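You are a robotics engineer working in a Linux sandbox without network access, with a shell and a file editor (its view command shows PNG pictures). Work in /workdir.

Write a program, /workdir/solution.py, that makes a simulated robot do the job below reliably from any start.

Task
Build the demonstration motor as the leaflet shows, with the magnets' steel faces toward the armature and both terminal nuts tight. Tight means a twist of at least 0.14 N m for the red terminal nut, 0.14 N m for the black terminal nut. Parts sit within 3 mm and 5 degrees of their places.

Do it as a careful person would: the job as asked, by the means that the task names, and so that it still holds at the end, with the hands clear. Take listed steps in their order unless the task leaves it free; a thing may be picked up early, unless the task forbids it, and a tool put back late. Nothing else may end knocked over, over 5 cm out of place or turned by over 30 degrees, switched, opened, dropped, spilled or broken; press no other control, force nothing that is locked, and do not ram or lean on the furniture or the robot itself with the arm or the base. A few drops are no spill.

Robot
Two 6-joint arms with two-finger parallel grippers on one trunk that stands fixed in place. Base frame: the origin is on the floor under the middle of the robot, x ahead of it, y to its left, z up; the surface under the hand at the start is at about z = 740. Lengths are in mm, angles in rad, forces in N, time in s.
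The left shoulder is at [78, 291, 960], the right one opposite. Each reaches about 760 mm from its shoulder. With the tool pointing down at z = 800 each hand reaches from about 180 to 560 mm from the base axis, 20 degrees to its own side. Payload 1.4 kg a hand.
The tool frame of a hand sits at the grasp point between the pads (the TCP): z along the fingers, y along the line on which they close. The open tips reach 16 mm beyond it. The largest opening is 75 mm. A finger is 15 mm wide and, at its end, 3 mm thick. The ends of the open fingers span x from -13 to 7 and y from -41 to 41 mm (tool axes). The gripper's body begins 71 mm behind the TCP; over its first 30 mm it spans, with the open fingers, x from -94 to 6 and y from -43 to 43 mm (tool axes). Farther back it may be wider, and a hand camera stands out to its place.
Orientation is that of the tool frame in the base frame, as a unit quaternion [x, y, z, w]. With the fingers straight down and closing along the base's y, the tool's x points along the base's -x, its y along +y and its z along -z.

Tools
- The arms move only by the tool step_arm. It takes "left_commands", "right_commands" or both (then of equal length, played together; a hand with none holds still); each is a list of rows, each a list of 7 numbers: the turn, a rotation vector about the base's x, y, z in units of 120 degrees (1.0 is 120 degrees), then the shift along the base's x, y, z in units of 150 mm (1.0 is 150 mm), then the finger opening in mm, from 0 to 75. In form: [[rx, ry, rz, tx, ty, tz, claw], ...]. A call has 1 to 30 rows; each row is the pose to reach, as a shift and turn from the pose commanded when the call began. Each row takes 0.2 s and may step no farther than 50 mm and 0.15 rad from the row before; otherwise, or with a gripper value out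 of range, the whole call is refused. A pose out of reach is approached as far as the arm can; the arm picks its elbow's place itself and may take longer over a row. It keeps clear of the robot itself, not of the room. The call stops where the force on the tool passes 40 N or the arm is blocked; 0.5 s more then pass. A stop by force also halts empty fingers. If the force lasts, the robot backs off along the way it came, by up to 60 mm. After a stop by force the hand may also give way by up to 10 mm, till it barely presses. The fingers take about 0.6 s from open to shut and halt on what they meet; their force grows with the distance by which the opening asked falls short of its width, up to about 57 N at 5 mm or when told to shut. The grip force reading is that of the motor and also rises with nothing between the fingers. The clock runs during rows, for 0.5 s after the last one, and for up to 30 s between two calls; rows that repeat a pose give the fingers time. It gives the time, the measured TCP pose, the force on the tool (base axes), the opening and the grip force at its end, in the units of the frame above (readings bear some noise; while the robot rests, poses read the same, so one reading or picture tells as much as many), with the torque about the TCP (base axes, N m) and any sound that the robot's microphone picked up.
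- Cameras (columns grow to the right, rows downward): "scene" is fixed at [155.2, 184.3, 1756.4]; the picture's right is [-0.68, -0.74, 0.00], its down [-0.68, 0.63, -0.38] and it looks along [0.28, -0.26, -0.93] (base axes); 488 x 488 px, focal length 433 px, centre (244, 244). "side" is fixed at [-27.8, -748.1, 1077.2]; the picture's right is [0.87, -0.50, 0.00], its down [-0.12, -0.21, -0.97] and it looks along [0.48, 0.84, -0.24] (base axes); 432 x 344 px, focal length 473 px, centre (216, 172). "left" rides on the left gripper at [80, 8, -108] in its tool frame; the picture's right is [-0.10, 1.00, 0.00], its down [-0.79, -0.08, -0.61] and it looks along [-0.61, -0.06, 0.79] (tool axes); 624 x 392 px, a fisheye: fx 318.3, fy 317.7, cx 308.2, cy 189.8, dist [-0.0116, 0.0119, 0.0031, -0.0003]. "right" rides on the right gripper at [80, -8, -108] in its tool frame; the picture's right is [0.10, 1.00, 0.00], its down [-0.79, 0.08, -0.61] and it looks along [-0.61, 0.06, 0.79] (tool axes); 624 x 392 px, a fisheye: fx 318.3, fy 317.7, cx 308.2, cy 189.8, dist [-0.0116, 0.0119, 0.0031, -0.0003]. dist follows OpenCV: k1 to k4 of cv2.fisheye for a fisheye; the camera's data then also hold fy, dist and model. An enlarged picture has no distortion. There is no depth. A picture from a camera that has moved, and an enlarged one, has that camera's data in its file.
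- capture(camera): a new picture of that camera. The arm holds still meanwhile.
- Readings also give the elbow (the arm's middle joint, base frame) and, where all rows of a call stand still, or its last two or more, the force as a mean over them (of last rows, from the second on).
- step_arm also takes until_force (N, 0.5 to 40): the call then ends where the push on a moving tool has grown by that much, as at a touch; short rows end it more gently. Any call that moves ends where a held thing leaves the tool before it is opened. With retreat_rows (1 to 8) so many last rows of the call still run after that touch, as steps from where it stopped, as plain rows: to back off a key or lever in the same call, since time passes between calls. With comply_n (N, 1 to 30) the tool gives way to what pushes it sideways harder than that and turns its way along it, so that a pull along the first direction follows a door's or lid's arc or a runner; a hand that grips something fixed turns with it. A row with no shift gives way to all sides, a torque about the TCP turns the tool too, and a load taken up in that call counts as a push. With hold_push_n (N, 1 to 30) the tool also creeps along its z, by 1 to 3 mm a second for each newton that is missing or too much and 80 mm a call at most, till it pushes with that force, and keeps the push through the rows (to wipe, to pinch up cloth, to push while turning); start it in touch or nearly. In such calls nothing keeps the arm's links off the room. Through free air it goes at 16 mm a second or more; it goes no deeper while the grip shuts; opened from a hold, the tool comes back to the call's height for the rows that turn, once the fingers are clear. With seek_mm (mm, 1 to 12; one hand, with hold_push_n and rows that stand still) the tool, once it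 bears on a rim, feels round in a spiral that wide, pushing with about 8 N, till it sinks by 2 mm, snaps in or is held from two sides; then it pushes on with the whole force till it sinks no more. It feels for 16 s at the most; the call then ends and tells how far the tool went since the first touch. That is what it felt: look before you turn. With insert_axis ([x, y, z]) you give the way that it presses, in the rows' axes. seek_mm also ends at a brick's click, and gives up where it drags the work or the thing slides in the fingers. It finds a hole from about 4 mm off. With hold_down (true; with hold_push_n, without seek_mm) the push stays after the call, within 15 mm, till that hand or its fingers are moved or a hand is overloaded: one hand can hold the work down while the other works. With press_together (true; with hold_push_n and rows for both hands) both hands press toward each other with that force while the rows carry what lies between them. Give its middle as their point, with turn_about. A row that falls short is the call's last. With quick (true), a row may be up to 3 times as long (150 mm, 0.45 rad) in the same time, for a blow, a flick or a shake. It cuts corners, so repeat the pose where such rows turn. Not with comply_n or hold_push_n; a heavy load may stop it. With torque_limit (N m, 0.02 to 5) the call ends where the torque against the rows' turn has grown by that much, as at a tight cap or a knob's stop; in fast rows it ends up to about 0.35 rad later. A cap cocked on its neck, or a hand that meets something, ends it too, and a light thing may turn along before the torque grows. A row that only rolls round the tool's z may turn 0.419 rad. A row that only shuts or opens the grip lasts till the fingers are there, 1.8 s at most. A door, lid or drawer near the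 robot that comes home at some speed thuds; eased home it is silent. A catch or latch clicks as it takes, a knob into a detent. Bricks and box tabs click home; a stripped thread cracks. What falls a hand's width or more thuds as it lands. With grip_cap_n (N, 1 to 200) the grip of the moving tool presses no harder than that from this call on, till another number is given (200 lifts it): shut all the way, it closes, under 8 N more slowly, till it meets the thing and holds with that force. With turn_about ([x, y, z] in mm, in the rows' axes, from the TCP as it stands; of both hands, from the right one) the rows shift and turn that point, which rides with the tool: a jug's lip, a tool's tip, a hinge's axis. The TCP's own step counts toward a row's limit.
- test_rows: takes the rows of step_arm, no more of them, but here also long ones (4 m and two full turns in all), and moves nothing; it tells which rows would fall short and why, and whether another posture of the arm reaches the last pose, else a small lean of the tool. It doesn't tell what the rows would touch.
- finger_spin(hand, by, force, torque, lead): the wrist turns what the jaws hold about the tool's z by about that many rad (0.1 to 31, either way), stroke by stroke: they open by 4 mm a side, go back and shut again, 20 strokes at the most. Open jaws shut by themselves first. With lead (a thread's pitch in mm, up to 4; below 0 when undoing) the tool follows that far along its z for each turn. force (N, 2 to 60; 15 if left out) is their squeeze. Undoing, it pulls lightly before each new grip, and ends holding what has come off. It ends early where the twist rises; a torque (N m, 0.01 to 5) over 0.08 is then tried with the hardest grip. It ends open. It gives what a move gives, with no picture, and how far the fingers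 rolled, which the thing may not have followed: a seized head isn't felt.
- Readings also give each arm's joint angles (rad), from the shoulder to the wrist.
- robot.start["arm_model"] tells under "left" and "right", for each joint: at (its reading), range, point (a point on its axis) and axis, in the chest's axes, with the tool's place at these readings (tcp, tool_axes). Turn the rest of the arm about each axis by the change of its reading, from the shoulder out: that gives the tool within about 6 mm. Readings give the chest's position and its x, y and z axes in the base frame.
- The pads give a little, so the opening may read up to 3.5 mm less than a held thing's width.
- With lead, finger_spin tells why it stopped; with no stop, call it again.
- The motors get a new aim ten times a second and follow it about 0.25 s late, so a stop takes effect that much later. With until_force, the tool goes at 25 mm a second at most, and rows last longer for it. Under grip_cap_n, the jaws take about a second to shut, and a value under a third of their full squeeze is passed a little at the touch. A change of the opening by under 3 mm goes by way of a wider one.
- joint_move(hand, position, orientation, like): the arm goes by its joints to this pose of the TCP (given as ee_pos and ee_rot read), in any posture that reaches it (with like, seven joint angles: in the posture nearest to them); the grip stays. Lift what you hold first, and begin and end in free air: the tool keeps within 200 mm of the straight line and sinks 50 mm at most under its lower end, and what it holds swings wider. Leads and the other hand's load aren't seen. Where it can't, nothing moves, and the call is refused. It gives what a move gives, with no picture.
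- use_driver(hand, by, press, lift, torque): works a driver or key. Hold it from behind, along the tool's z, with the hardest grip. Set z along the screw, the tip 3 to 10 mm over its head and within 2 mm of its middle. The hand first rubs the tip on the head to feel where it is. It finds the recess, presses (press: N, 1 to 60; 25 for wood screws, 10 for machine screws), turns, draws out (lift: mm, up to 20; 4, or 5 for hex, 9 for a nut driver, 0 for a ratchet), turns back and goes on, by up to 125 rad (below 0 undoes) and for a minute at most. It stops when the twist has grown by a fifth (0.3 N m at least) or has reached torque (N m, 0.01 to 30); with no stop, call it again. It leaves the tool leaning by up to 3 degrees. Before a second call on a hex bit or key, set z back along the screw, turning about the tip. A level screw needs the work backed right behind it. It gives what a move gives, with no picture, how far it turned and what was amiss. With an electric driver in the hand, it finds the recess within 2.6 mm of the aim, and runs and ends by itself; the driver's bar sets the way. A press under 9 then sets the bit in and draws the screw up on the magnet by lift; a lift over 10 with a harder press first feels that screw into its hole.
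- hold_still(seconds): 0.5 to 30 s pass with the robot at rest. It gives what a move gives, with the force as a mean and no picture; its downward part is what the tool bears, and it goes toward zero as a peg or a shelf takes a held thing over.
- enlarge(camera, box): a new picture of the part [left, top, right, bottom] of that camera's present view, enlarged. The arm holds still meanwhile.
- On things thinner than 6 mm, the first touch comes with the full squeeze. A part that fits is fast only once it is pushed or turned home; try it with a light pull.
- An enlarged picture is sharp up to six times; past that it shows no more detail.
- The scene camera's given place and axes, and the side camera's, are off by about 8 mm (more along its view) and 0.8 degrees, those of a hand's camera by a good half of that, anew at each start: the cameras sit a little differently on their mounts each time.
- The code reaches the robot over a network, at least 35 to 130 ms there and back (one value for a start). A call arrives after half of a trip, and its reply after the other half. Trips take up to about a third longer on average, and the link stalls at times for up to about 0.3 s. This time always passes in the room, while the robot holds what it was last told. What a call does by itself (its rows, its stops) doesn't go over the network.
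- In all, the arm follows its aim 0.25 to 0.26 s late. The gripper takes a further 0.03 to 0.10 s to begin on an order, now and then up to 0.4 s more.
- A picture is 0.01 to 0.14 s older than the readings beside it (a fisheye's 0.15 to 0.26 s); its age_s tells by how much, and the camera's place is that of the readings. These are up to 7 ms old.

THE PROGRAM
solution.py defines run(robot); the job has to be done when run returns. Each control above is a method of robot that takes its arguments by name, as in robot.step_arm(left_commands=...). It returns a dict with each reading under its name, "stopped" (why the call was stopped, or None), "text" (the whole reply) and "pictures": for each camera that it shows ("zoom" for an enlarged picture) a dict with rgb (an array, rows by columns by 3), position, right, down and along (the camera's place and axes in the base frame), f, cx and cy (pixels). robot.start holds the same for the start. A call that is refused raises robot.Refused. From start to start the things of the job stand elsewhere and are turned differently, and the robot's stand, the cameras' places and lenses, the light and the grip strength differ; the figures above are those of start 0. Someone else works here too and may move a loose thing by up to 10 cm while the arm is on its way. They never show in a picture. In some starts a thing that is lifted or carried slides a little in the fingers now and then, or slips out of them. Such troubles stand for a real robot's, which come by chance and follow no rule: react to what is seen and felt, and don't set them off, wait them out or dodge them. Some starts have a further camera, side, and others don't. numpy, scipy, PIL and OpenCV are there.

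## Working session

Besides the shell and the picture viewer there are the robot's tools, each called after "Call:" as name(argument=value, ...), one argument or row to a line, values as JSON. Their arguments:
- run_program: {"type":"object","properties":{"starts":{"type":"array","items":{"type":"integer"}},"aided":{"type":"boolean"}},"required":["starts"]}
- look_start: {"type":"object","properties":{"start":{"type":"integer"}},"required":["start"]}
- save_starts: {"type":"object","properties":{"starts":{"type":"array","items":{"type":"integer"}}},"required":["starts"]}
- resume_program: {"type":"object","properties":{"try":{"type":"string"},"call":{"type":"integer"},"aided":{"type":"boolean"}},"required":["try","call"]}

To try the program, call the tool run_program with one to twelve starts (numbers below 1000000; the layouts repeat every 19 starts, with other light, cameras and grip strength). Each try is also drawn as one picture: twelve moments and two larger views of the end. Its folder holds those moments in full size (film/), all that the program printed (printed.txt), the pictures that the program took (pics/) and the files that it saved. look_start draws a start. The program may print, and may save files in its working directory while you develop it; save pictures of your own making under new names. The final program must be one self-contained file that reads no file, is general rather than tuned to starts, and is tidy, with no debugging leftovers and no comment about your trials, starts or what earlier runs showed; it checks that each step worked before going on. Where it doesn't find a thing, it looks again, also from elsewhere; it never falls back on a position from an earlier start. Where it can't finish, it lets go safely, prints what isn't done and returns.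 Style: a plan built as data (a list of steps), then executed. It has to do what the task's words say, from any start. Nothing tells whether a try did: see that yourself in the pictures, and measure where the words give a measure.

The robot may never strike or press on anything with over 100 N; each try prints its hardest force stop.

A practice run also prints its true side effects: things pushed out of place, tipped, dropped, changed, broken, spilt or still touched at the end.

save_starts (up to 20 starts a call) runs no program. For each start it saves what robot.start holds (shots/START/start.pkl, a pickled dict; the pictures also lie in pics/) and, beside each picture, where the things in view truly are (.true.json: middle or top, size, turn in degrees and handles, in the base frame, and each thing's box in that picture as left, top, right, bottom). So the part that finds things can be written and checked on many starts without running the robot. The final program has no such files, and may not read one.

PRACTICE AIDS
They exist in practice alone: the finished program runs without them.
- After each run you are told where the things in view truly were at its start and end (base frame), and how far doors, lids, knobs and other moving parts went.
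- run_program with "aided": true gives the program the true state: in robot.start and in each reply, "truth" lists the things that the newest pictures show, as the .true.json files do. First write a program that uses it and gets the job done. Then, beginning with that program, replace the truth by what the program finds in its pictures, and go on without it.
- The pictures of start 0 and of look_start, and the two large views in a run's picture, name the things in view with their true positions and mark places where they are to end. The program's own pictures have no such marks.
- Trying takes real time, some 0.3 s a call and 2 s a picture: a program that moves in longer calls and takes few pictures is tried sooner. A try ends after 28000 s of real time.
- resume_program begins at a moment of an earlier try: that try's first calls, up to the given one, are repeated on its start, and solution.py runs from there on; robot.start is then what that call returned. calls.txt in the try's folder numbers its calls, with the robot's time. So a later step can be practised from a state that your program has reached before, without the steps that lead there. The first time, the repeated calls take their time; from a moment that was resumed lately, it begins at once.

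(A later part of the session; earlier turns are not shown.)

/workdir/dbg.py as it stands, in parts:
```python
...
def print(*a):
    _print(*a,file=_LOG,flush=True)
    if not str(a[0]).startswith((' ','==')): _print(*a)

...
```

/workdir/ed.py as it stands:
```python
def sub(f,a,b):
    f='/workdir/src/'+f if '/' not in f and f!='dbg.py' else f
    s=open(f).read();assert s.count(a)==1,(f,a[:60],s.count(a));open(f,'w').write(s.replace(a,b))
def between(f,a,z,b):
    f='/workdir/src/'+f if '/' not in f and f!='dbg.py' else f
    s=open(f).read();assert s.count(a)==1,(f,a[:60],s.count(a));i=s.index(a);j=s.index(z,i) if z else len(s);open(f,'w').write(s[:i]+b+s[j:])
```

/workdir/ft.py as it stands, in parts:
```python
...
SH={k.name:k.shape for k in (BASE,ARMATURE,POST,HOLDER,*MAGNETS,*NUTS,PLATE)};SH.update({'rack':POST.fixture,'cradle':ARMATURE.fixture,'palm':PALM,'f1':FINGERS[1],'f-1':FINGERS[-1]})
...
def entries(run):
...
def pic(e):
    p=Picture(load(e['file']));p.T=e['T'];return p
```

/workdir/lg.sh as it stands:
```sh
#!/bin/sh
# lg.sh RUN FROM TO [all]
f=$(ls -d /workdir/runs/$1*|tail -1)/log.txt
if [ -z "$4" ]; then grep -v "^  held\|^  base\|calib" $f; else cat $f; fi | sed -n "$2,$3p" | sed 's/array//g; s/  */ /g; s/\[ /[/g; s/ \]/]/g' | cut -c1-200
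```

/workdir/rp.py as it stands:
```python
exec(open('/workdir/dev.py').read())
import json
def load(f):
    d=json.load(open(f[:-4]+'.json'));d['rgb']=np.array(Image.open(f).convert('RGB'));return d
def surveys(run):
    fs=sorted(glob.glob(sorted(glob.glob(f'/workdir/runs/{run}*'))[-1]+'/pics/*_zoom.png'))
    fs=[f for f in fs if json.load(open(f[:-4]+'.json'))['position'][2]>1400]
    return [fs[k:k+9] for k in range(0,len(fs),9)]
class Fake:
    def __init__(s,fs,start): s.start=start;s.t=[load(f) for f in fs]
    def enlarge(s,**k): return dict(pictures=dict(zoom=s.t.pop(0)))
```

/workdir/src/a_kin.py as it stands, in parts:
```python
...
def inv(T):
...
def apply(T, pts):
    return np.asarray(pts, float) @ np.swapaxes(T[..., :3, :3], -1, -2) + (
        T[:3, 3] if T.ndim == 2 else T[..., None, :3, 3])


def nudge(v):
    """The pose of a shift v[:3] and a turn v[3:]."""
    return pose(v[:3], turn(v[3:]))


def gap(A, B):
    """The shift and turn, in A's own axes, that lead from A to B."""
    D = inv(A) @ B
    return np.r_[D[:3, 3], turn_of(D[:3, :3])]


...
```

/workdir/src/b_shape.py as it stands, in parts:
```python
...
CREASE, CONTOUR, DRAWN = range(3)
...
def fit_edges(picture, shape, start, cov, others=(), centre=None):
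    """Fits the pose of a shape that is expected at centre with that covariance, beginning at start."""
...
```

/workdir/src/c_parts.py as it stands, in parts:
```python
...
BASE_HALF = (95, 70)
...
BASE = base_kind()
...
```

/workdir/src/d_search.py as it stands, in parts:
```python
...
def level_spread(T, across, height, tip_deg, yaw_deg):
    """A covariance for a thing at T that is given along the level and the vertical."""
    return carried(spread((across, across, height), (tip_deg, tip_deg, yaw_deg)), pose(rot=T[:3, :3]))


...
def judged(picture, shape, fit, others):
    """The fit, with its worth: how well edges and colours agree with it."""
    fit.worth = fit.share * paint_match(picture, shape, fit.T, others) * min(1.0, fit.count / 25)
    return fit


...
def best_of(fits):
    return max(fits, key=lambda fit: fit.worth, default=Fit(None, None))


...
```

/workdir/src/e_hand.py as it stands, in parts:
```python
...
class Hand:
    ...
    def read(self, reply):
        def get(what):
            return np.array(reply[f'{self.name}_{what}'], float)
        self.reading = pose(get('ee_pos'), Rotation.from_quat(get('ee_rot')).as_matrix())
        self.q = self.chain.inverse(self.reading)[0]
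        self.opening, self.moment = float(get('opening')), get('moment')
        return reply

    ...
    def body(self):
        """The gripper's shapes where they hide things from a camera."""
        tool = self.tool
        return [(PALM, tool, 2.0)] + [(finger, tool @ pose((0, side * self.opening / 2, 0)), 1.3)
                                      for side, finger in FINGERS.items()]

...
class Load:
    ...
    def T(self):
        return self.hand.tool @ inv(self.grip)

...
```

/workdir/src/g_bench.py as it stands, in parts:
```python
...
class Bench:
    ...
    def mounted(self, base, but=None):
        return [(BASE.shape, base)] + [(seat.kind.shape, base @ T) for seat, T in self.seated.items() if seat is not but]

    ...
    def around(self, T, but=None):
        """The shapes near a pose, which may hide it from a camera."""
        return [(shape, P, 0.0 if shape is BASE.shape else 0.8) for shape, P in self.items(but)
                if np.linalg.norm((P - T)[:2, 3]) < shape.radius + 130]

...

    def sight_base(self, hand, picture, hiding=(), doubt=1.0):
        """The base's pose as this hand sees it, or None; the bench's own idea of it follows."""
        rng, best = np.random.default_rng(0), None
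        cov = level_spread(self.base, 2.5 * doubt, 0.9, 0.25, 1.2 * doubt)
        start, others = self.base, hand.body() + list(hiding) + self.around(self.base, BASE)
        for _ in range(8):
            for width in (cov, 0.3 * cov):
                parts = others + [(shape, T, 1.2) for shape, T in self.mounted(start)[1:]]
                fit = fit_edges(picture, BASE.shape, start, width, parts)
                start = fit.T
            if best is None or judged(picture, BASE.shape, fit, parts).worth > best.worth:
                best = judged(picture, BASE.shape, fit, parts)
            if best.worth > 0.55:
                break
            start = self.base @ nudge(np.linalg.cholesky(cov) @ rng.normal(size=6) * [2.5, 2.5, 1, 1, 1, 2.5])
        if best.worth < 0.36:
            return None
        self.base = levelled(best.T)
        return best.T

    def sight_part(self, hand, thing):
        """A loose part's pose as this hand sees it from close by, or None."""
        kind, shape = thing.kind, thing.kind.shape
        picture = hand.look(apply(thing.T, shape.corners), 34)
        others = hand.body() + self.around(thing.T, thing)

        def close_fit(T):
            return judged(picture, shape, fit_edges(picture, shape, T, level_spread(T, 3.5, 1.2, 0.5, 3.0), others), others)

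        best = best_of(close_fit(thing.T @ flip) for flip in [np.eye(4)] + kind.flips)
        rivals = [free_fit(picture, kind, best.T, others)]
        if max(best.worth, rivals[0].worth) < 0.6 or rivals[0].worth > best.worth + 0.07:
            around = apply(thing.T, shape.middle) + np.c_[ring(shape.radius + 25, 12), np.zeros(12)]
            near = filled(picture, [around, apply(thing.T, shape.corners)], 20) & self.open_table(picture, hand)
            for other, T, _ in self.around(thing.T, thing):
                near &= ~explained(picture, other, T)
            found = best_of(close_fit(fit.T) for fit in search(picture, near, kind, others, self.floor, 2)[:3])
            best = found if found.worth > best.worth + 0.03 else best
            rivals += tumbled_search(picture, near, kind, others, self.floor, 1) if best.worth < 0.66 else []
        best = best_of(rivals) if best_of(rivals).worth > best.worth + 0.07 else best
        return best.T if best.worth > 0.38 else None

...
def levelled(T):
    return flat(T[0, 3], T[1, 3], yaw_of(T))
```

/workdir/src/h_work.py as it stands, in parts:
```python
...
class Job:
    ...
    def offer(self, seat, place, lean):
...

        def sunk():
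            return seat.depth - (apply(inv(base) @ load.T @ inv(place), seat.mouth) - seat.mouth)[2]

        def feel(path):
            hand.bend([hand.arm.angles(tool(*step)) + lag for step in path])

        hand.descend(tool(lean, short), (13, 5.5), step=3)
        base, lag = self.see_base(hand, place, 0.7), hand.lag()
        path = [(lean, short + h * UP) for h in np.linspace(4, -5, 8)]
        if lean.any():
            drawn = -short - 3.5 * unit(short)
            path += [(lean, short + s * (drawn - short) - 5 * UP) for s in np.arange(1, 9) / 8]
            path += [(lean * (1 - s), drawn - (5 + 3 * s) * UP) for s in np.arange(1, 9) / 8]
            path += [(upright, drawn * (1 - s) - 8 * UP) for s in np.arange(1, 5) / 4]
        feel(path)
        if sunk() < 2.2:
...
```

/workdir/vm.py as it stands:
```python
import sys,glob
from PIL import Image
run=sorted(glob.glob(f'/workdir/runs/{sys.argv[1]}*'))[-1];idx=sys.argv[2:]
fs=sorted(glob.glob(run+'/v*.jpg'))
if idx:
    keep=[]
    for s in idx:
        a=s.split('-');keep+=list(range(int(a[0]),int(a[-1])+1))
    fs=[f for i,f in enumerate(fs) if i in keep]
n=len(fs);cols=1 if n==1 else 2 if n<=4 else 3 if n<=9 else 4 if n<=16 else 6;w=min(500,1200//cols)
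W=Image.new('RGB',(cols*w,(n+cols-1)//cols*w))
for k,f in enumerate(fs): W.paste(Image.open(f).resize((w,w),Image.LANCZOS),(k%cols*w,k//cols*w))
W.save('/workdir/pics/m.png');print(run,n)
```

```bash
cd /workdir; cat src/f_plan.py
```

```text
# ----------------------------------------------------------------------------
# Choosing grips, and where the base should stand
# ----------------------------------------------------------------------------

HOVER = 45.0
LEAST_PLAY, AMPLE_PLAY, PLAY_TO_SPIN, PLAY_TO_PINCH = 9.0, 16.0, 11.0, 12.0
NEVER = 1e3
RELAY = 2.5
UNSTEADY = {POST: 3.0, ARMATURE: 6.0}


def reach_cost(hand, tools):
    """What it costs an arm to work at these true poses, and just above them; more where it has failed."""
    room = np.minimum(hand.arm.room(tools)[1], hand.arm.room(lifted(tools, HOVER))[1])
    lean = np.arccos(np.clip(-tools[..., 2, 2], -1, 1))
    cost = np.where(room < 0.05, NEVER, np.maximum(0, (0.25 - room) / 0.13) ** 2 + 1.5 * lean ** 2)
    for T in hand.failures:
        cost = cost + 3 * np.exp(-(((tools - T)[..., :3, :] / (0.7, 0.7, 0.7, 80)) ** 2).sum((-2, -1)))
    return cost


def crowding_cost(relief, tools, widths, play=LEAST_PLAY):
    """What it costs to have the gripper, that much wider open than the widths, at these poses."""
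    cost = np.full(tools.shape[:-2], NEVER)
    widths, steep = np.broadcast_to(widths, cost.shape), tools[..., 2, 2] < -0.45
    for width in np.unique(widths[steep]):
        chosen = steep & (widths == width)
        points = apply(tools[chosen], gripper(width, min(width + play, 75)))
        tight, snug, roomy = (relief.clearance(points, margin) for margin in (1, 4, 8))
        cost[chosen] = np.where(tight < 1, NEVER, 1.0 * (snug < 1) + 0.4 * (roomy < 1) + 0.3 * (tight < 2))
    return cost


def play_at(relief, tool, width):
    """How much wider than a part the fingers may open at this pose."""
    return AMPLE_PLAY if crowding_cost(relief, tool[None], width, AMPLE_PLAY + 3)[0] < NEVER else LEAST_PLAY


def blindness_cost(relief, tools, seat):
    """What it costs if something stands between the hand's camera and the seat (a pose) that it is to fill."""
    point = np.r_[seat[:2, 3], max(seat[2, 3], TABLE + DECK) + 4]
    sight = unit(tools[..., :3, 3] + tools[..., :3, :3] @ CAMERA - point)
    return 2.0 * (relief.clearance(point + sight[..., None, :] * np.arange(14, 90, 5)[:, None], 1) < 0)


def grip_costs(hands, kind, T, relief):
    """The cost of each hand, grip and twin for a part at T."""
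    tools = T @ kind.tools
    reach = np.array([reach_cost(hand, tools) for hand in hands])
    useful = (reach < NEVER).any(0)
    crowding = np.full(useful.shape, NEVER)
    widths = np.broadcast_to(kind.widths[:, None], useful.shape)
    crowding[useful] = crowding_cost(relief, tools[useful], widths[useful])
    return reach + crowding + kind.costs[:, None] / 2


def free_spots(relief, count=7):
    """Open places on the table, well apart, beginning with those that both arms reach best."""
    grid = np.array([(x, y, TABLE) for x in range(280, 520, 15) for y in range(-450, 451, 15)], float)
    near = np.hypot(grid[:, 0] - 340, 0.6 * grid[:, 1])
    near += 120 * (relief.under(grid, 70) > TABLE) + 1e4 * (relief.under(grid, 45) > TABLE)
    spots = []
    for _ in range(count):
        if near.min() < 1e4:
            spots.append(grid[near.argmin(), :2])
            near += 1e4 * (np.linalg.norm(grid[:, :2] - spots[-1], axis=1) < 110)
    return spots


def resting_places(kind, relief, rests, yaws):
    """Poses on open places of the table in which a part touches nothing else."""
    places = np.array([flat(x, y, yaw) @ rest for x, y in free_spots(relief) for rest in rests for yaw in yaws])
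    return places[(relief.under(apply(places, kind.shape.p[::7]), 10) <= TABLE).all(1)]


class Move:
    """One pick and place: the hand, its pose on the part, the grip's width and where the part goes."""

    def __init__(self, hand, grip, width, target=None, final=False, cost=0.0):
        self.hand, self.grip, self.width, self.target, self.final, self.cost = hand, grip, width, target, final, cost


def easiest_move(hands, kind, T, relief):
    """The easiest way to pick a part up; None if there is none."""
    take = grip_costs(hands, kind, T, relief)
    h, g, i = np.unravel_index(take.argmin(), take.shape)
    return Move(hands[h], kind.tools[g, i], kind.widths[g]) if take.min() < NEVER else None


def next_move(hands, kind, T, goal, relief):
    """The first move of the cheapest way to the goal, if need be by way of the table; None if there is none."""
    take = grip_costs(hands, kind, T, relief)
    leave = grip_costs(hands, kind, goal, relief)[None] + blindness_cost(relief, goal @ kind.tools, goal)
    targets, onward = [goal], np.zeros(1)
    fee = RELAY + UNSTEADY.get(kind, 0.0)
    if (take.min(2) + leave[0].min(2)).min() > fee + take.min() + leave.min():
        yaws = np.radians(np.arange(0, 360, 30))
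        relays = list(resting_places(kind, relief, kind.rests[:1], yaws[:1] if kind in NUTS else yaws))
        if T[2, 2] < 0.9 and len(kind.rests) > 1:
            relays += list(resting_places(kind, relief, kind.rests[1:], yaws[::2]))
        targets += relays
        leave = np.array([leave[0]] + [grip_costs(hands, kind, R, relief) for R in relays])
        fees = fee + np.array([2.0 * (R[2, 2] < 0.9) for R in relays])
        onward = np.r_[0, np.full(len(relays), NEVER)]
        for _ in range(3):
            best = (leave.min(3) + onward[:, None, None]).min(0)
            onward[1:] = fees + (leave[1:].min(3) + best).min((1, 2))
    total = take.min(2) + leave.min(3) + onward[:, None, None]
    if total.min() >= NEVER:
        return None
    n, h, g = np.unravel_index(total.argmin(), total.shape)
    i, j = take[h, g].argmin(), leave[n, h, g].argmin()
    target = targets[n] @ kind.twins[j] @ inv(kind.twins[i])
    return Move(hands[h], kind.tools[g, i], kind.widths[g], target, n == 0, total.min())


def best_push(hands, thing, bench):
    """The best stroke of the shut fingertips to push a part into the open: hand, start and end; None if there is none."""
    points, relief = apply(thing.T, thing.kind.shape.p[::2]), bench.relief(thing)
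    middle, low = points.mean(0), points[:, 2].min()
    strokes, costs = [], []
    for way in np.c_[ring(1, 24), np.zeros(24)]:
        ahead, aside = (points - middle) @ way, (points - middle) @ np.cross(UP, way)
        stuck = np.mean([relief.under(points + s * way, 1) > points[:, 2] + 3 for s in (8, 16, 24, 32, 40)])
        crowded = (relief.under(points + 40 * way, 14) > low + 3).mean()
        for lane in np.linspace(0.7 * aside.min(), 0.7 * aside.max(), 5):
            start = middle + lane * np.cross(UP, way) + (ahead[np.abs(aside - lane) < 8].min(initial=0) - 12) * way
            for yaw in np.arctan2(way[1], way[0]) + np.arange(4) * np.pi / 2:
                strokes.append([pose(np.r_[start[:2] + s * way[:2], low + 19], tool_rot(yaw)) for s in range(0, 50, 12)])
                costs.append(20 * stuck + 3 * crowded + abs(lane) / 10)
    strokes = np.array(strokes)
    costs = costs + crowding_cost(relief, strokes, 0.0, 0.0).max(1) + crowding_cost(bench.relief(), strokes[:, 0], 0.0, 0.0)
    costs = costs + np.array([reach_cost(hand, strokes).max(1) for hand in hands])
    h, n = np.unravel_index(costs.argmin(), costs.shape)
    return (hands[h], strokes[n, 0], strokes[n, -1]) if costs.min() < NEVER else None


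ARC_STEP = 2 * np.pi / len(RED_NUT.twins)
ARC_LENGTHS = (6, 5, 4, 3)


def spin_poses(seat):
    """Upright tool poses all round a nut, in the base's frame, with the fingertips just above the brush holder."""
    return lifted(seat.place, -5.5) @ seat.kind.tools[0]


def arc_costs(hands, stands, seat, relief, base):
    """For each hand, stand of the base, length and first pose: the cost of turning the nut through that arc."""
    tools = spin_poses(seat)
    crowding = crowding_cost(relief, lifted(base @ tools, 2), seat.kind.widths[0], PLAY_TO_SPIN)
    each = np.array([reach_cost(hand, stands[:, None] @ tools) for hand in hands]) + crowding
    return np.stack([np.max([np.roll(each, -k, 2) for k in range(n + 1)], 0) + 0.2 * (6 - n) ** 2
                     for n in ARC_LENGTHS], 2)


def building_costs(bench, seats, stands):
    """What the whole job would cost with the base at each of these stands."""
    here, total = flat(450, 0, 0), np.zeros(len(stands))
    built, left = [(BASE.shape, here)], list(bench.loose)
    for seat in seats:
        kind, relief = seat.kind, Relief(built)
        tools = here @ seat.place @ kind.tools
        crowding = crowding_cost(relief, tools, kind.widths[:, None]) + blindness_cost(relief, tools, here @ seat.place)
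        ways, twins = np.nonzero(crowding < NEVER)
        tools = stands[:, None] @ (seat.place @ kind.tools[ways, twins])
        leave = np.array([reach_cost(hand, tools) for hand in bench.hands]) + crowding[ways, twins] + kind.costs[ways] / 2
        cost = leave.min((0, 2)) + RELAY + UNSTEADY.get(kind, 0.0)
        for thing in [thing for thing in left if thing.kind is kind][:1]:
            left.remove(thing)
            take = grip_costs(bench.hands, kind, thing.T, bench.relief(thing)).min(2)
            cost = np.minimum(cost, (leave + (take - take.min())[:, None, ways]).min((0, 2)))
        total += cost
        if kind in NUTS:
            total += 2 * arc_costs(bench.hands, stands, seat, relief, here).min((0, 2, 3))
        built.append((kind.shape, here @ seat.place))
    return total


def drag_path(start, end, count=25):
    shift, twist = (end - start)[:2, 3], wrap(yaw_of(end) - yaw_of(start))
    return np.array([flat(*(start[:2, 3] + s * shift), yaw_of(start) + s * twist) for s in np.linspace(0, 1, count)])


def in_the_way(path, shape, T):
    """Whether a shape is too near to the base as that slides along a path."""
    points = apply(inv(path), apply(T, shape.p[::3]))[..., :2]
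    distance = np.linalg.norm(np.maximum(np.abs(points) - BASE_HALF, 0), axis=-1).min(1)
    return distance.min() < min(14, distance[0] - 1.5) or distance[-1] < min(26, distance[0])


def best_drag(bench, seats):
    """A worthwhile slide of the base: the move, and the loose parts in its way. None if it stands well."""
    base = bench.base
    stands = np.array([base] + [flat(x, y, yaw_of(base) + twist) for x in range(340, 500, 30)
                                for y in range(-180, 181, 30) for twist in np.radians(range(-100, 101, 20))])
    building = building_costs(bench, seats, stands)
    costs = building + 2.0 + np.linalg.norm((stands - base)[:, :2, 3], axis=1) / 150
    costs += np.abs(wrap(np.array([yaw_of(T) for T in stands]) - yaw_of(base))) / 1.5
    bounds, relief, best, least = Relief([], bench.ground), bench.relief(BASE), None, building[0]
    for k in np.argsort(costs):
        if costs[k] >= min(least, NEVER):
            break
        path = drag_path(base, stands[k])
        if (bounds.under(apply(path, BASE.shape.corners), 6) > TABLE).any() or any(
                in_the_way(path, shape, T) for shape, T in bench.fixtures):
            continue
        blocking = [thing for thing in bench.loose if in_the_way(path, thing.kind.shape, thing.T)]
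        tools = path[::3, None] @ BASE.tools[:, 0]
        crowding = crowding_cost(relief, tools, BASE.widths, PLAY_TO_PINCH)
        reach = np.array([(reach_cost(hand, tools) + crowding).max(0) + BASE.costs for hand in bench.hands])
        cost = costs[k] + reach.min() + RELAY * len(blocking)
        if cost < min(least, NEVER):
            h, g = np.unravel_index(reach.argmin(), reach.shape)
            least, best = cost, (Move(bench.hands[h], BASE.tools[g, 0], BASE.widths[g], stands[k]), blocking)
    return best
```

```bash
cd /workdir; ./lg.sh 029_start22 1 900 a | sed -n '/part v118/,/seat v127/p' | cut -c1-150; grep "survey v60" runs/029_start22/log.txt; python3 vm.py 029_start22 60 121 122 123 124 125 127 138 140
```

```text
 part v118 w0.86 s0.91 n96 (([637.8, -201.2, 739.6]), ([-0.5, -4.4, -0.1, 0.1, 0. , -0.1]))
 held v119 w1.92 s0.92 n73 [-0.8 0.1 -0.3 -0.1 -0.1 0.1] op18.9 0.92 0.92 0.93
 took black nut right z[0.5 -0.2 -0.8] w19.6 op18.9 cost2.0 final True slack[-0.3 0.1 -0.2 -0.1 -0.6 0.1] t763
 held v120 w1.91 s0.91 n72 [0.3 -0. -0.5 -0.4 0.2 0.3] op18.9 0.91 0.90 0.90
 base v121 w0.67 s0.72 n381 [1.4 3.5 0.6 0. 0.1 -0.3]
 held v122 w1.88 s0.88 n72 [0. -0. -0. -0.1 0. 0.1] op18.9 0.88 0.89 0.88
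 base v123 w0.60 s0.67 n409 [1.5 -1.8 -1.2 0.2 0.3 -0.]
 ins lean[12. 0.] at[1.1 -0.8] rot[-1.1 -0.4 0.1] sunk-0.3
 ins lean[12. 0.] at[2.4 -1.8] rot[-1. -0.8 0.6] sunk-0.4
 OFFER black nut [12. 0.] False
 down err [-0.6 -1.8 2.7]
 held v124 w1.84 s0.84 n72 [0. -0.1 -0. -0. 0.1 0.] op18.9 0.84 0.86 0.87
 base v125 w0.61 s0.67 n393 [-0.7 -0.2 -0.3 0.3 -0.1 0.6]
 ins lean[-12. 0.] at[8.2 -0.6] rot[-0.8 -1.6 0.3] sunk2.8
 ins lean[-12. 0.] at[7.5 -0.5] rot[-0.8 -1.5 -0.1] sunk3.4
 OFFER black nut [-12. 0.] True
 base v126 w0.67 s0.74 n365 [-1.3 1.4 1.5 0.1 0.3 -0.7]
 seat v127 w0.06 s0.15 n94 None
  survey v60 c264 base (array([367.6, -91.9]), 48) ['brur 650,-371', 'brur 542,-397', 'redt 468,-500 lying', 'blat 638,-197', 'redt 375,-127'] wanted []
/workdir/runs/029_start22 9
```

View /workdir/pics/m.png

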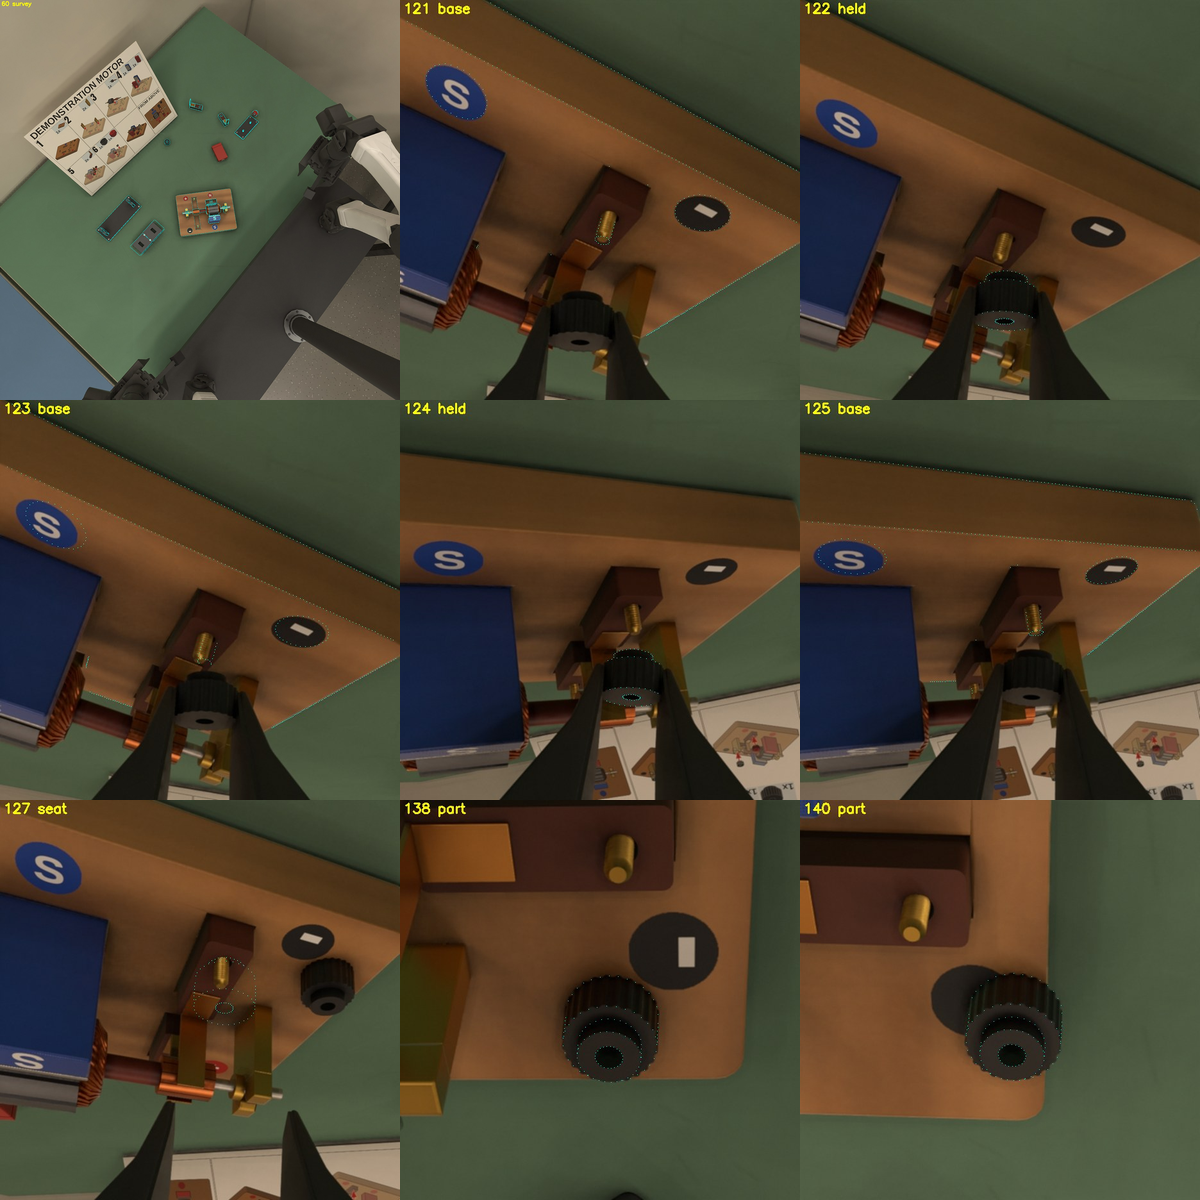

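```bash
cd /workdir; cat ft.py; cat > t17.py <<'E'
exec(open('/workdir/ft.py').read())
E=[e for e in entries('029_start22') if e['who']=='sight_base' and e['v'] in(121,123,125,126)]
for e in E[1::2]:
    p=pic(e);oth=[(SH[a],b,c) for a,b,c in e['oth']];print(e['v'],round(e['share'],2))
    for sp in((2.5,.9,.25,1.2),(4,3,.25,2),(4,3,1,2),(5,5,2,3)):
        f=fit_edges(p,BASE.shape,e['out'],level_spread(e['out'],*sp),oth);print('   ',sp,round(f.share,2),gap(e['out'],f.T)*[1,1,1,57,57,57])
E
python3 t17.py
```

```text
exec(open('/workdir/rp.py').read())
SH={k.name:k.shape for k in (BASE,ARMATURE,POST,HOLDER,*MAGNETS,*NUTS,PLATE)};SH.update({'rack':POST.fixture,'cradle':ARMATURE.fixture,'palm':PALM,'f1':FINGERS[1],'f-1':FINGERS[-1]})
DEG=np.array([1,1,1,57.3,57.3,57.3])
def entries(run):
    for r in sorted(glob.glob(f'/workdir/runs/{run}*')):
        ix={}
        for f in glob.glob(r+'/pics/*_zoom.json'):
            j=json.load(open(f));ix.setdefault((round(j['f'],1),round(j['cx'],1),round(j['cy'],1),*np.round(j['position'],1)),f[:-4]+'png')
        h=open(r+'/fits.pkl','rb')
        while True:
            try: e=pickle.load(h)
            except EOFError: break
            e['file']=ix.get(tuple(e['key']));e['run']=os.path.basename(r);e['shape']=SH[e['sh']];e['others']=[(SH[a],b,c) for a,b,c in e['oth']]
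            if e['file']: yield e
def pic(e):
    p=Picture(load(e['file']));p.T=e['T'];return p
121 0.72
    (2.5, 0.9, 0.25, 1.2) 0.77 [-0.11  0.18  0.14  0.03  0.01 -0.05]
    (4, 3, 0.25, 2) 0.77 [-0.1   0.19  0.18  0.02  0.03 -0.04]
    (4, 3, 1, 2) 0.7 [ 0.59 -0.33 -0.23 -0.09  0.38 -0.28]
    (5, 5, 2, 3) 0.69 [-0.55  0.67  1.65 -0.6   0.8  -0.62]
123 0.67
    (2.5, 0.9, 0.25, 1.2) 0.68 [ 0.09 -0.03 -0.   -0.01  0.09 -0.08]
    (4, 3, 0.25, 2) 0.68 [ 0.09 -0.03 -0.   -0.01  0.09 -0.09]
    (4, 3, 1, 2) 0.66 [-0.01  0.03  0.03 -0.    0.03 -0.03]
    (5, 5, 2, 3) 0.67 [ 0.25 -0.12 -0.05 -0.04  0.19 -0.18]
125 0.64
    (2.5, 0.9, 0.25, 1.2) 0.63 [-0.02  0.04  0.04 -0.    0.03 -0.03]
    (4, 3, 0.25, 2) 0.63 [-0.02  0.04  0.04 -0.    0.03 -0.03]
    (4, 3, 1, 2) 0.76 [-3.18  2.13  1.25  0.56 -0.44  0.58]
    (5, 5, 2, 3) 0.75 [-3.15  2.1   1.21  0.56 -0.46  0.59]
125 0.67
    (2.5, 0.9, 0.25, 1.2) 0.73 [-1.1   1.5   0.93  0.37  0.22 -0.16]
    (4, 3, 0.25, 2) 0.74 [-1.13  1.55  0.97  0.37  0.23 -0.16]
    (4, 3, 1, 2) 0.76 [-1.18  1.66  1.02  0.42  0.25 -0.17]
    (5, 5, 2, 3) 0.76 [-1.17  1.65  1.01  0.41  0.25 -0.16]
126 0.74
    (2.5, 0.9, 0.25, 1.2) 0.71 [ 0.15 -0.1  -0.12  0.    0.04 -0.03]
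    (4, 3, 0.25, 2) 0.71 [ 0.18 -0.13 -0.17  0.01  0.03 -0.02]
    (4, 3, 1, 2) 0.7 [-0.14  0.16  0.37 -0.13  0.18 -0.15]
    (5, 5, 2, 3) 0.7 [ 0.11 -0.06 -0.02 -0.04  0.1  -0.07]
```

```bash
cd /workdir; sed -n 1,124p src/b_shape.py; cat rp.py | head -20
```

```text
# ----------------------------------------------------------------------------
# Shapes: unions of convex solids, with the edges that a camera can see on them
# ----------------------------------------------------------------------------

CREASE, CONTOUR, DRAWN = range(3)
ALONG_X = np.array([[0.0, 0, 1], [1, 0, 0], [0, 1, 0]])


def ring(radius, count=32, x=0.0, y=0.0):
    a = np.arange(count) * 2 * np.pi / count
    return np.c_[x + radius * np.cos(a), y + radius * np.sin(a)]


def oblong(x0, x1, y0, y1):
    return np.array([[x0, y0], [x1, y0], [x1, y1], [x0, y1]], float)


def rounded(half_x, half_y, radius):
    a = np.linspace(0, np.pi / 2, 5)
    return np.vstack([np.c_[sx * (half_x - radius) + radius * np.cos(a + k * np.pi / 2),
                            sy * (half_y - radius) + radius * np.sin(a + k * np.pi / 2)]
                      for k, (sx, sy) in enumerate(((1, 1), (-1, 1), (-1, -1), (1, -1)))])


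class Shape:
    """slop is how far, in mm, the true edges may be from the model's."""

    def __init__(self, slop=0.22):
        self.slop = slop
        self.solids, self.faces, self.lines, self.marks = [], [], [], []

    def solid(self, low, high, paint, edges='all'):
        """A convex solid between two outlines with matching corners; edges: 'all', 'contour' or 'none'."""
        n = len(low)
        middle = (low.mean(0) + high.mean(0)) / 2
        polygons = [np.array([low[i], low[(i + 1) % n], high[(i + 1) % n], high[i]]) for i in range(n)]
        polygons += [low, high]
        normals = []
        for polygon in polygons:
            normal = unit(np.cross(polygon, np.roll(polygon, -1, 0)).sum(0))
            normals.append(normal * np.sign(normal @ (polygon.mean(0) - middle)))
            self.faces.append((polygon, normals[-1], paint))
        corners = np.vstack([low, high])
        normals = np.array(normals)
        self.solids.append((normals, (corners @ normals.T).max(0), corners, paint))
        for i in range(n if edges != 'none' else 0):
            j = (i + 1) % n
            smooth = edges == 'contour' or normals[i] @ normals[j] > 0.88
            self.lines.append((low[j], high[j], normals[i], normals[j], CONTOUR if smooth else CREASE))
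            if edges == 'all':
                self.lines += [(low[i], low[j], normals[i], normals[n], CREASE),
                               (high[i], high[j], normals[i], normals[n + 1], CREASE)]
        return self

    def prism(self, outline, z0, z1, paint, axes=np.eye(3), top=None, edges='all'):
        top = outline if top is None else top
        return self.solid(np.c_[outline, np.full(len(outline), z0)] @ axes.T,
                          np.c_[top, np.full(len(top), z1)] @ axes.T, paint, edges)

    def box(self, x0, x1, y0, y1, z0, z1, paint, edges='all'):
        return self.prism(oblong(x0, x1, y0, y1), z0, z1, paint, edges=edges)

    def mark(self, outline, z, paint=None, facing=1.0):
        """An outline drawn on a level face: a label, or the rim of a hole."""
        points = np.c_[outline, np.full(len(outline), z)]
        self.lines += [(a, b, UP * facing, UP * facing, DRAWN) for a, b in zip(points, np.roll(points, -1, 0))]
        if paint:
            self.marks.append((points, UP * facing, paint))
        return self

    def paint_at(self, points):
        """For each point the index of the paint of the solid it lies in, or -1."""
        found = np.full(points.shape[:-1], -1)
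        paints = [solid[3] for solid in self.solids]
        for normals, offsets, _, paint in self.solids:
            found[(points @ normals.T < offsets).all(-1)] = paints.index(paint)
        return found

    def finish(self):
        """Strews points along the edges, leaving out those hidden in or flush with a neighbour."""
        rows = []
        for a, b, n1, n2, kind in self.lines:
            length = np.linalg.norm(b - a)
            count = max(1, int(length / 1.2))
            for s in (np.arange(count) + 0.5) / count:
                if count < 4 or 0.9 < s * length < length - 0.9:
                    rows.append(np.r_[a + s * (b - a), (b - a) / length, n1, n2, kind])
        rows = np.array(rows).reshape(-1, 13)
        p, t, n1, n2, kind = rows[:, :3], rows[:, 3:6], rows[:, 6:9], rows[:, 9:12], rows[:, 12]
        angles = (np.arange(8) + 0.5) * np.pi / 4
        around = n1[:, None] * np.cos(angles)[:, None] + np.cross(t, n1)[:, None] * np.sin(angles)[:, None]
        paints = self.paint_at(p[:, None] + 0.1 * around)
        filled = (paints >= 0).sum(1)
        one_paint = ((paints < 0) | (paints == paints.max(1, keepdims=True))).all(1)
        flush = (filled == 4) & one_paint & ((n1 * n2).sum(1) < 0.3)
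        keep = (kind == DRAWN) | ((filled < 7) & ~flush)
        self.p, self.t, self.n1, self.n2, self.smooth = (v[keep] for v in (p, t, n1, n2, kind == CONTOUR))
        self.corners = np.vstack([solid[2] for solid in self.solids])
        self.middle = (self.corners.min(0) + self.corners.max(0)) / 2
        self.radius = np.linalg.norm(self.corners - self.middle, axis=1).max()
        self.skin = self.strew_skin()
        return self

    def strew_skin(self, count=260):
        """For each paint: points on the open surface, their normals, and the area that each stands for."""
        rng, skin = np.random.default_rng(0), {}
        faces = self.faces + self.marks
        for paint in sorted({face[2] for face in faces}):
            pieces = [(P[0], P[i], P[i + 1], n) for P, n, own in faces if own == paint for i in range(1, len(P) - 1)]
            a, b, c, n = (np.array(v) for v in zip(*pieces))
            area = np.cumsum(np.linalg.norm(np.cross(b - a, c - a), axis=1) / 2)
            k = np.searchsorted(area, (np.arange(count) + 0.5) / count * area[-1])
            s, t = np.sort(rng.random((count, 2)), axis=1).T[..., None]
            points = s * a[k] + (t - s) * b[k] + (1 - t) * c[k]
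            bare = self.paint_at(points + 0.1 * n[k]) < 0
            for P, _, own in self.marks:
                if own != paint:
                    bare &= ((points < P.min(0) - 0.01) | (points > P.max(0) + 0.01)).any(1)
            skin[paint] = points[bare], n[k][bare], area[-1] / count
        return skin

    def hides(self, eye, points, grow=0.0):
exec(open('/workdir/dev.py').read())
import json
def load(f):
    d=json.load(open(f[:-4]+'.json'));d['rgb']=np.array(Image.open(f).convert('RGB'));return d
def surveys(run):
    fs=sorted(glob.glob(sorted(glob.glob(f'/workdir/runs/{run}*'))[-1]+'/pics/*_zoom.png'))
    fs=[f for f in fs if json.load(open(f[:-4]+'.json'))['position'][2]>1400]
    return [fs[k:k+9] for k in range(0,len(fs),9)]
class Fake:
    def __init__(s,fs,start): s.start=start;s.t=[load(f) for f in fs]
    def enlarge(s,**k): return dict(pictures=dict(zoom=s.t.pop(0)))
```

```bash
cd /workdir; cat > t17.py <<'E'
exec(open('/workdir/ft.py').read())
import copy
def thinned(k):
    s=copy.copy(BASE.shape);rim=(np.abs(s.p[:,:2])>np.array(BASE_HALF)-.5).any(1);keep=~rim|(np.arange(len(rim))%k==0)
    s.p,s.t,s.n1,s.n2,s.smooth=(v[keep] for v in(s.p,s.t,s.n1,s.n2,s.smooth));return s
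TH=thinned(3)
def groups(run):
    G={}
    for e in entries(run):
        if e['who']=='sight_base': G.setdefault(e['file'],[]).append(e)
    return list(G.values())
def two(p,sh,T,cov,oth):
    f=fit_edges(p,sh,T,cov,oth);return fit_edges(p,sh,f.T,.3*cov,oth)
if __name__=='__main__':
  out=[]
  for run in sys.argv[2:]:
    G=groups(run)
    for g in G[::max(1,len(G)//22)]+[g for g in G if run=='029_start22' and g[0]['v'] in(121,123,125)]:
        e=g[0];p=pic(e);oth=g[-1]['others'];T=e['start'];rng=np.random.default_rng(0)
        wide=level_spread(T,3,1.5,.6,1.5)
        fits=[two(p,TH,T@nudge(np.linalg.cholesky(wide)@rng.normal(size=6)*(k>0)),wide,oth) for k in range(8)]
        fits.append(two(p,TH,g[-1]['out'],.3*wide,oth))
        ref=max(fits,key=lambda f:f.share)
        out.append(dict(e=dict(e,shape=None,others=None,oth=g[-1]['oth']),old=g[-1]['out'],ref=ref.T,share=ref.share,all=[(f.T,f.share) for f in fits]))
  pickle.dump(out,open(sys.argv[1],'wb'))
E
export OMP_NUM_THREADS=1 OPENBLAS_NUM_THREADS=1; time (python3 t17.py data/bb1.pkl 028_start43 028_start44 028_start45 028_start46 028_start48 & python3 t17.py data/bb2.pkl 029_start20 029_start22 029_start25 029_start27 029_start30; wait)
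cat > t18.py <<'E'
exec(open('/workdir/t17.py').read().split("if __name__")[0])
B=pickle.load(open('data/bb1.pkl','rb'))+pickle.load(open('data/bb2.pkl','rb'))
def err(b,T):
    C=b['e']['T'];r=C[:3,2];P=C[:3,3]+r*(762-C[2,3])/r[2];P=np.r_[np.clip(apply(inv(b['ref']),P)[:2],(-70,-50),(70,50)),30]
    return np.linalg.norm((apply(T,P)-apply(b['ref'],P))[:2])
def stat(n,x): x=np.array(x);print(n,len(x),np.percentile(x,(50,75,90,97,100)),'>1.5:',(x>1.5).sum(),'>2.5:',(x>2.5).sum())
if __name__=='__main__':
    stat('old',[err(b,b['old']) for b in B]);stat('first',[err(b,b['all'][0][0]) for b in B])
    for n in(2,3,4): stat(f'best of {n}',[err(b,max(b['all'][:n],key=lambda x:x[1])[0]) for b in B])
    stat('second best',[err(b,sorted(b['all'],key=lambda x:-x[1])[1][0]) for b in B])
    print('tilt',np.percentile([np.degrees(np.arccos(b['ref'][2,2])) for b in B],(50,75,90,97,100)),'z',np.percentile([abs(b['ref'][2,3]-740) for b in B],(50,75,90,97,100)),'share',np.percentile([b['share'] for b in B],(0,3,10,50)))
    print([(b['e']['run'][-2:],b['e']['v'],round(err(b,b['old']),1),round(b['share'],2)) for b in B if err(b,b['old'])>1.5])
E
python3 t18.py | sed 's/np.float64//g'
```

```text
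old 279 [0.05 0.18 0.44 0.91 3.29] >1.5: 6 >2.5: 3
first 279 [0.01 0.04 0.25 0.63 1.31] >1.5: 0 >2.5: 0
best of 2 279 [0.   0.04 0.13 0.52 1.31] >1.5: 0 >2.5: 0
best of 3 279 [0.   0.03 0.11 0.51 1.31] >1.5: 0 >2.5: 0
best of 4 279 [0.   0.01 0.08 0.51 1.31] >1.5: 0 >2.5: 0
second best 279 [0.01 0.03 0.16 0.52 1.31] >1.5: 0 >2.5: 0
tilt [0.35 0.53 0.72 1.17 1.67] z [0.48 0.83 1.28 2.06 2.84] share [0.64 0.68 0.72 0.82]
[('20', 122, (3.3), 0.71), ('20', 126, (3.2), 0.68), ('22', 125, (1.8), 0.8), ('22', 132, (1.6), 0.82), ('22', 123, (2.5), 0.79), ('22', 125, (1.8), 0.8)]
real	2m49.830s
user	4m47.700s
sys	0m0.756s
```

```bash
cd /workdir; python3 - <<'E'
from ed import *
sub('src/b_shape.py','''        """Strews points along the edges, leaving out those hidden in or flush with a neighbour."""''','''        """Strews points along the edges, thinly on long ones, but for those hidden in or flush with a neighbour."""''')
sub('src/b_shape.py',"count = max(1, int(length / 1.2))","count = max(1, int(length / (3.6 if length > 100 and kind == CREASE else 1.2)))")
between('src/g_bench.py','    def sight_base(','    def sight_part(','''    def sight_base(self, hand, picture, hiding=(), doubt=1.0):
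        """The base's pose as this hand sees it, or None; the bench's own idea of it follows."""
        rng, fits = np.random.default_rng(0), []
        cov = level_spread(self.base, 3 * doubt, 1.5, 0.6, 1.5 * doubt)
        start, others = self.base, hand.body() + list(hiding) + self.around(self.base, BASE)
        while len(fits) < (2 if best_of(fits).worth > 0.6 else 8):
            for width in (cov, 0.3 * cov):
                parts = others + [(shape, T, 1.2) for shape, T in self.mounted(start)[1:]]
                fit = fit_edges(picture, BASE.shape, start, width, parts)
                start = fit.T
            fits.append(judged(picture, BASE.shape, fit, parts))
            scatter = np.linalg.cholesky(cov) @ rng.normal(size=6)
            start = self.base @ nudge(scatter * ([2, 2, 1, 1, 1, 2] if fits[1:] else 1))
        best = best_of(fits)
        if best.worth < 0.38:
            return None
        self.base = levelled(best.T)
        return best.T

''')
E
sed -i 's/self.see_base(hand, place, 0.7)/self.see_base(hand, place)/' src/h_work.py
for r in 029_start25 029_start30 029_start20; do echo $r; grep -n "TESTDROP\|truth\|^[a-z]" runs/$r/log.txt | cut -c1-130; done | sed -n '1,200p' | grep -v "let go for" | tail -52
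```

```text
53:  truth [([331.0, 109.0, 767.0], -149.0, 0), ([418.0, 3.0, 777.0], -149.0, 0)]
91: TESTDROP blue magnet row 12/16 at [342.1  19.8 861.5] c 251
94:  truth [([339.0, 55.0, 762.0], -149.0, 59)]
154: TESTDROP brush holder row 2/8 at [399.1 -97.5 830.9] c 391
157:  truth [([404.0, -123.0, 762.0], -149.0, 0), ([550.0, -235.0, 762.0], 103.0, 0)]
179: TESTDROP brush holder row 22/27 at [391.6 -59.7 853.6] c 458
182:  truth [([377.0, 15.0, 781.0], -149.0, 0), ([398.0, -91.0, 770.0], -74.0, 90)]
202:screw the black nut tight on the minus stud: the black nut is not where it was
204:  truth [([321.0, -431.0, 747.0], 16.0, 0)]
221: TESTDROP red nut row 7/12 at [ 507.5 -115.5  822.1] c 564
224:  truth [([498.0, -149.0, 747.0], -142.0, 180)]
227:screw the red nut tight on the plus stud: the red nut had to be pushed free
231:screw the red nut tight on the plus stud: the red nut had to be pushed free
233:  truth [([493.0, -168.0, 747.0], -153.0, 180)]
236:screw the red nut tight on the plus stud: the red nut had to be pushed free
029_start30
33: TESTDROP post row 2/12 at [449.5 185.1 826.8] c 96
36:  truth [([400.0, 49.0, 777.0], -146.0, 0), ([455.0, 186.0, 744.0], 68.0, 90)]
42:stand a post in the other slot: stopped in row 15 (left hand): the held thing left the tool; the commanded pose is now the meas
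44:  truth [([400.0, 49.0, 777.0], -146.0, 0), ([384.0, 170.0, 744.0], -136.0, 90)]
66: TESTDROP armature row 11/19 at [422.6 107.  839. ] c 188
69:  truth [([470.0, 94.0, 760.0], -15.0, 18)]
95: TESTDROP blue magnet row 3/11 at [ 354.2 -151.2  873.1] c 260
98:  truth [([403.0, -188.0, 758.0], 43.0, 90)]
109:stand the blue magnet at S: the right arm does not reach there
114:  truth [([472.0, -82.0, 770.0], -79.0, 0)]
125:stand the blue magnet at S: no grip reaches the blue magnet
127:  truth [([472.0, -82.0, 770.0], -79.0, 0)]
138:stand the blue magnet at S: no grip reaches the blue magnet
163: TESTDROP brush holder row 6/22 at [453.3 118.1 813. ] c 510
166:  truth [([477.0, 137.0, 762.0], -36.0, 0), ([578.0, -16.0, 762.0], 65.0, 0)]
189: TESTDROP brush holder row 7/8 at [397.7   2.4 834.5] c 578
192:  truth [([357.0, 58.0, 781.0], -145.0, 0), ([370.0, -27.0, 770.0], 33.0, 90)]
233: TESTDROP red nut row 1/7 at [ 344.4 -116.9  805.2] c 684
236:  truth [([335.0, -148.0, 750.0], -104.0, 90)]
029_start20
92: TESTDROP red magnet row 17/21 at [ 380.  -135.9  863.8] c 184
95:  truth [([338.0, -177.0, 748.0], -76.0, 90)]
137: TESTDROP brush holder row 11/12 at [382.1   2.1 832.6] c 293
140:  truth [([382.0, 42.0, 772.0], -159.0, 45), ([520.0, -409.0, 762.0], 153.0, 0)]
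146:put a brush holder on the minus stud: the brush holder has slid too far in the fingers
152:  truth [([382.0, 42.0, 772.0], -159.0, 45), ([316.0, 88.0, 762.0], -60.0, 0)]
171: TESTDROP brush holder row 2/13 at [330.6  50.1 809.1] c 384
174:  truth [([387.0, -18.0, 781.0], -164.0, 0), ([329.0, 65.0, 762.0], -49.0, 0)]
180:put a brush holder on the plus stud: the brush holder has slid too far in the fingers
186:  truth [([387.0, -18.0, 781.0], -164.0, 0), ([345.0, 88.0, 762.0], 20.0, 0)]
192:put a brush holder on the plus stud: the brush holder has slid too far in the fingers
198:  truth [([387.0, -18.0, 781.0], -164.0, 0), ([345.0, 88.0, 762.0], 20.0, 0)]
215: TESTDROP black nut row 19/23 at [385.1 -17.2 844.8] c 507
218:  truth [([458.0, 26.0, 750.0], -87.0, 90)]
246: TESTDROP red nut row 2/6 at [ 465.  -136.5  807.5] c 583
249:  truth [([486.0, -171.0, 747.0], 88.0, 0)]
```

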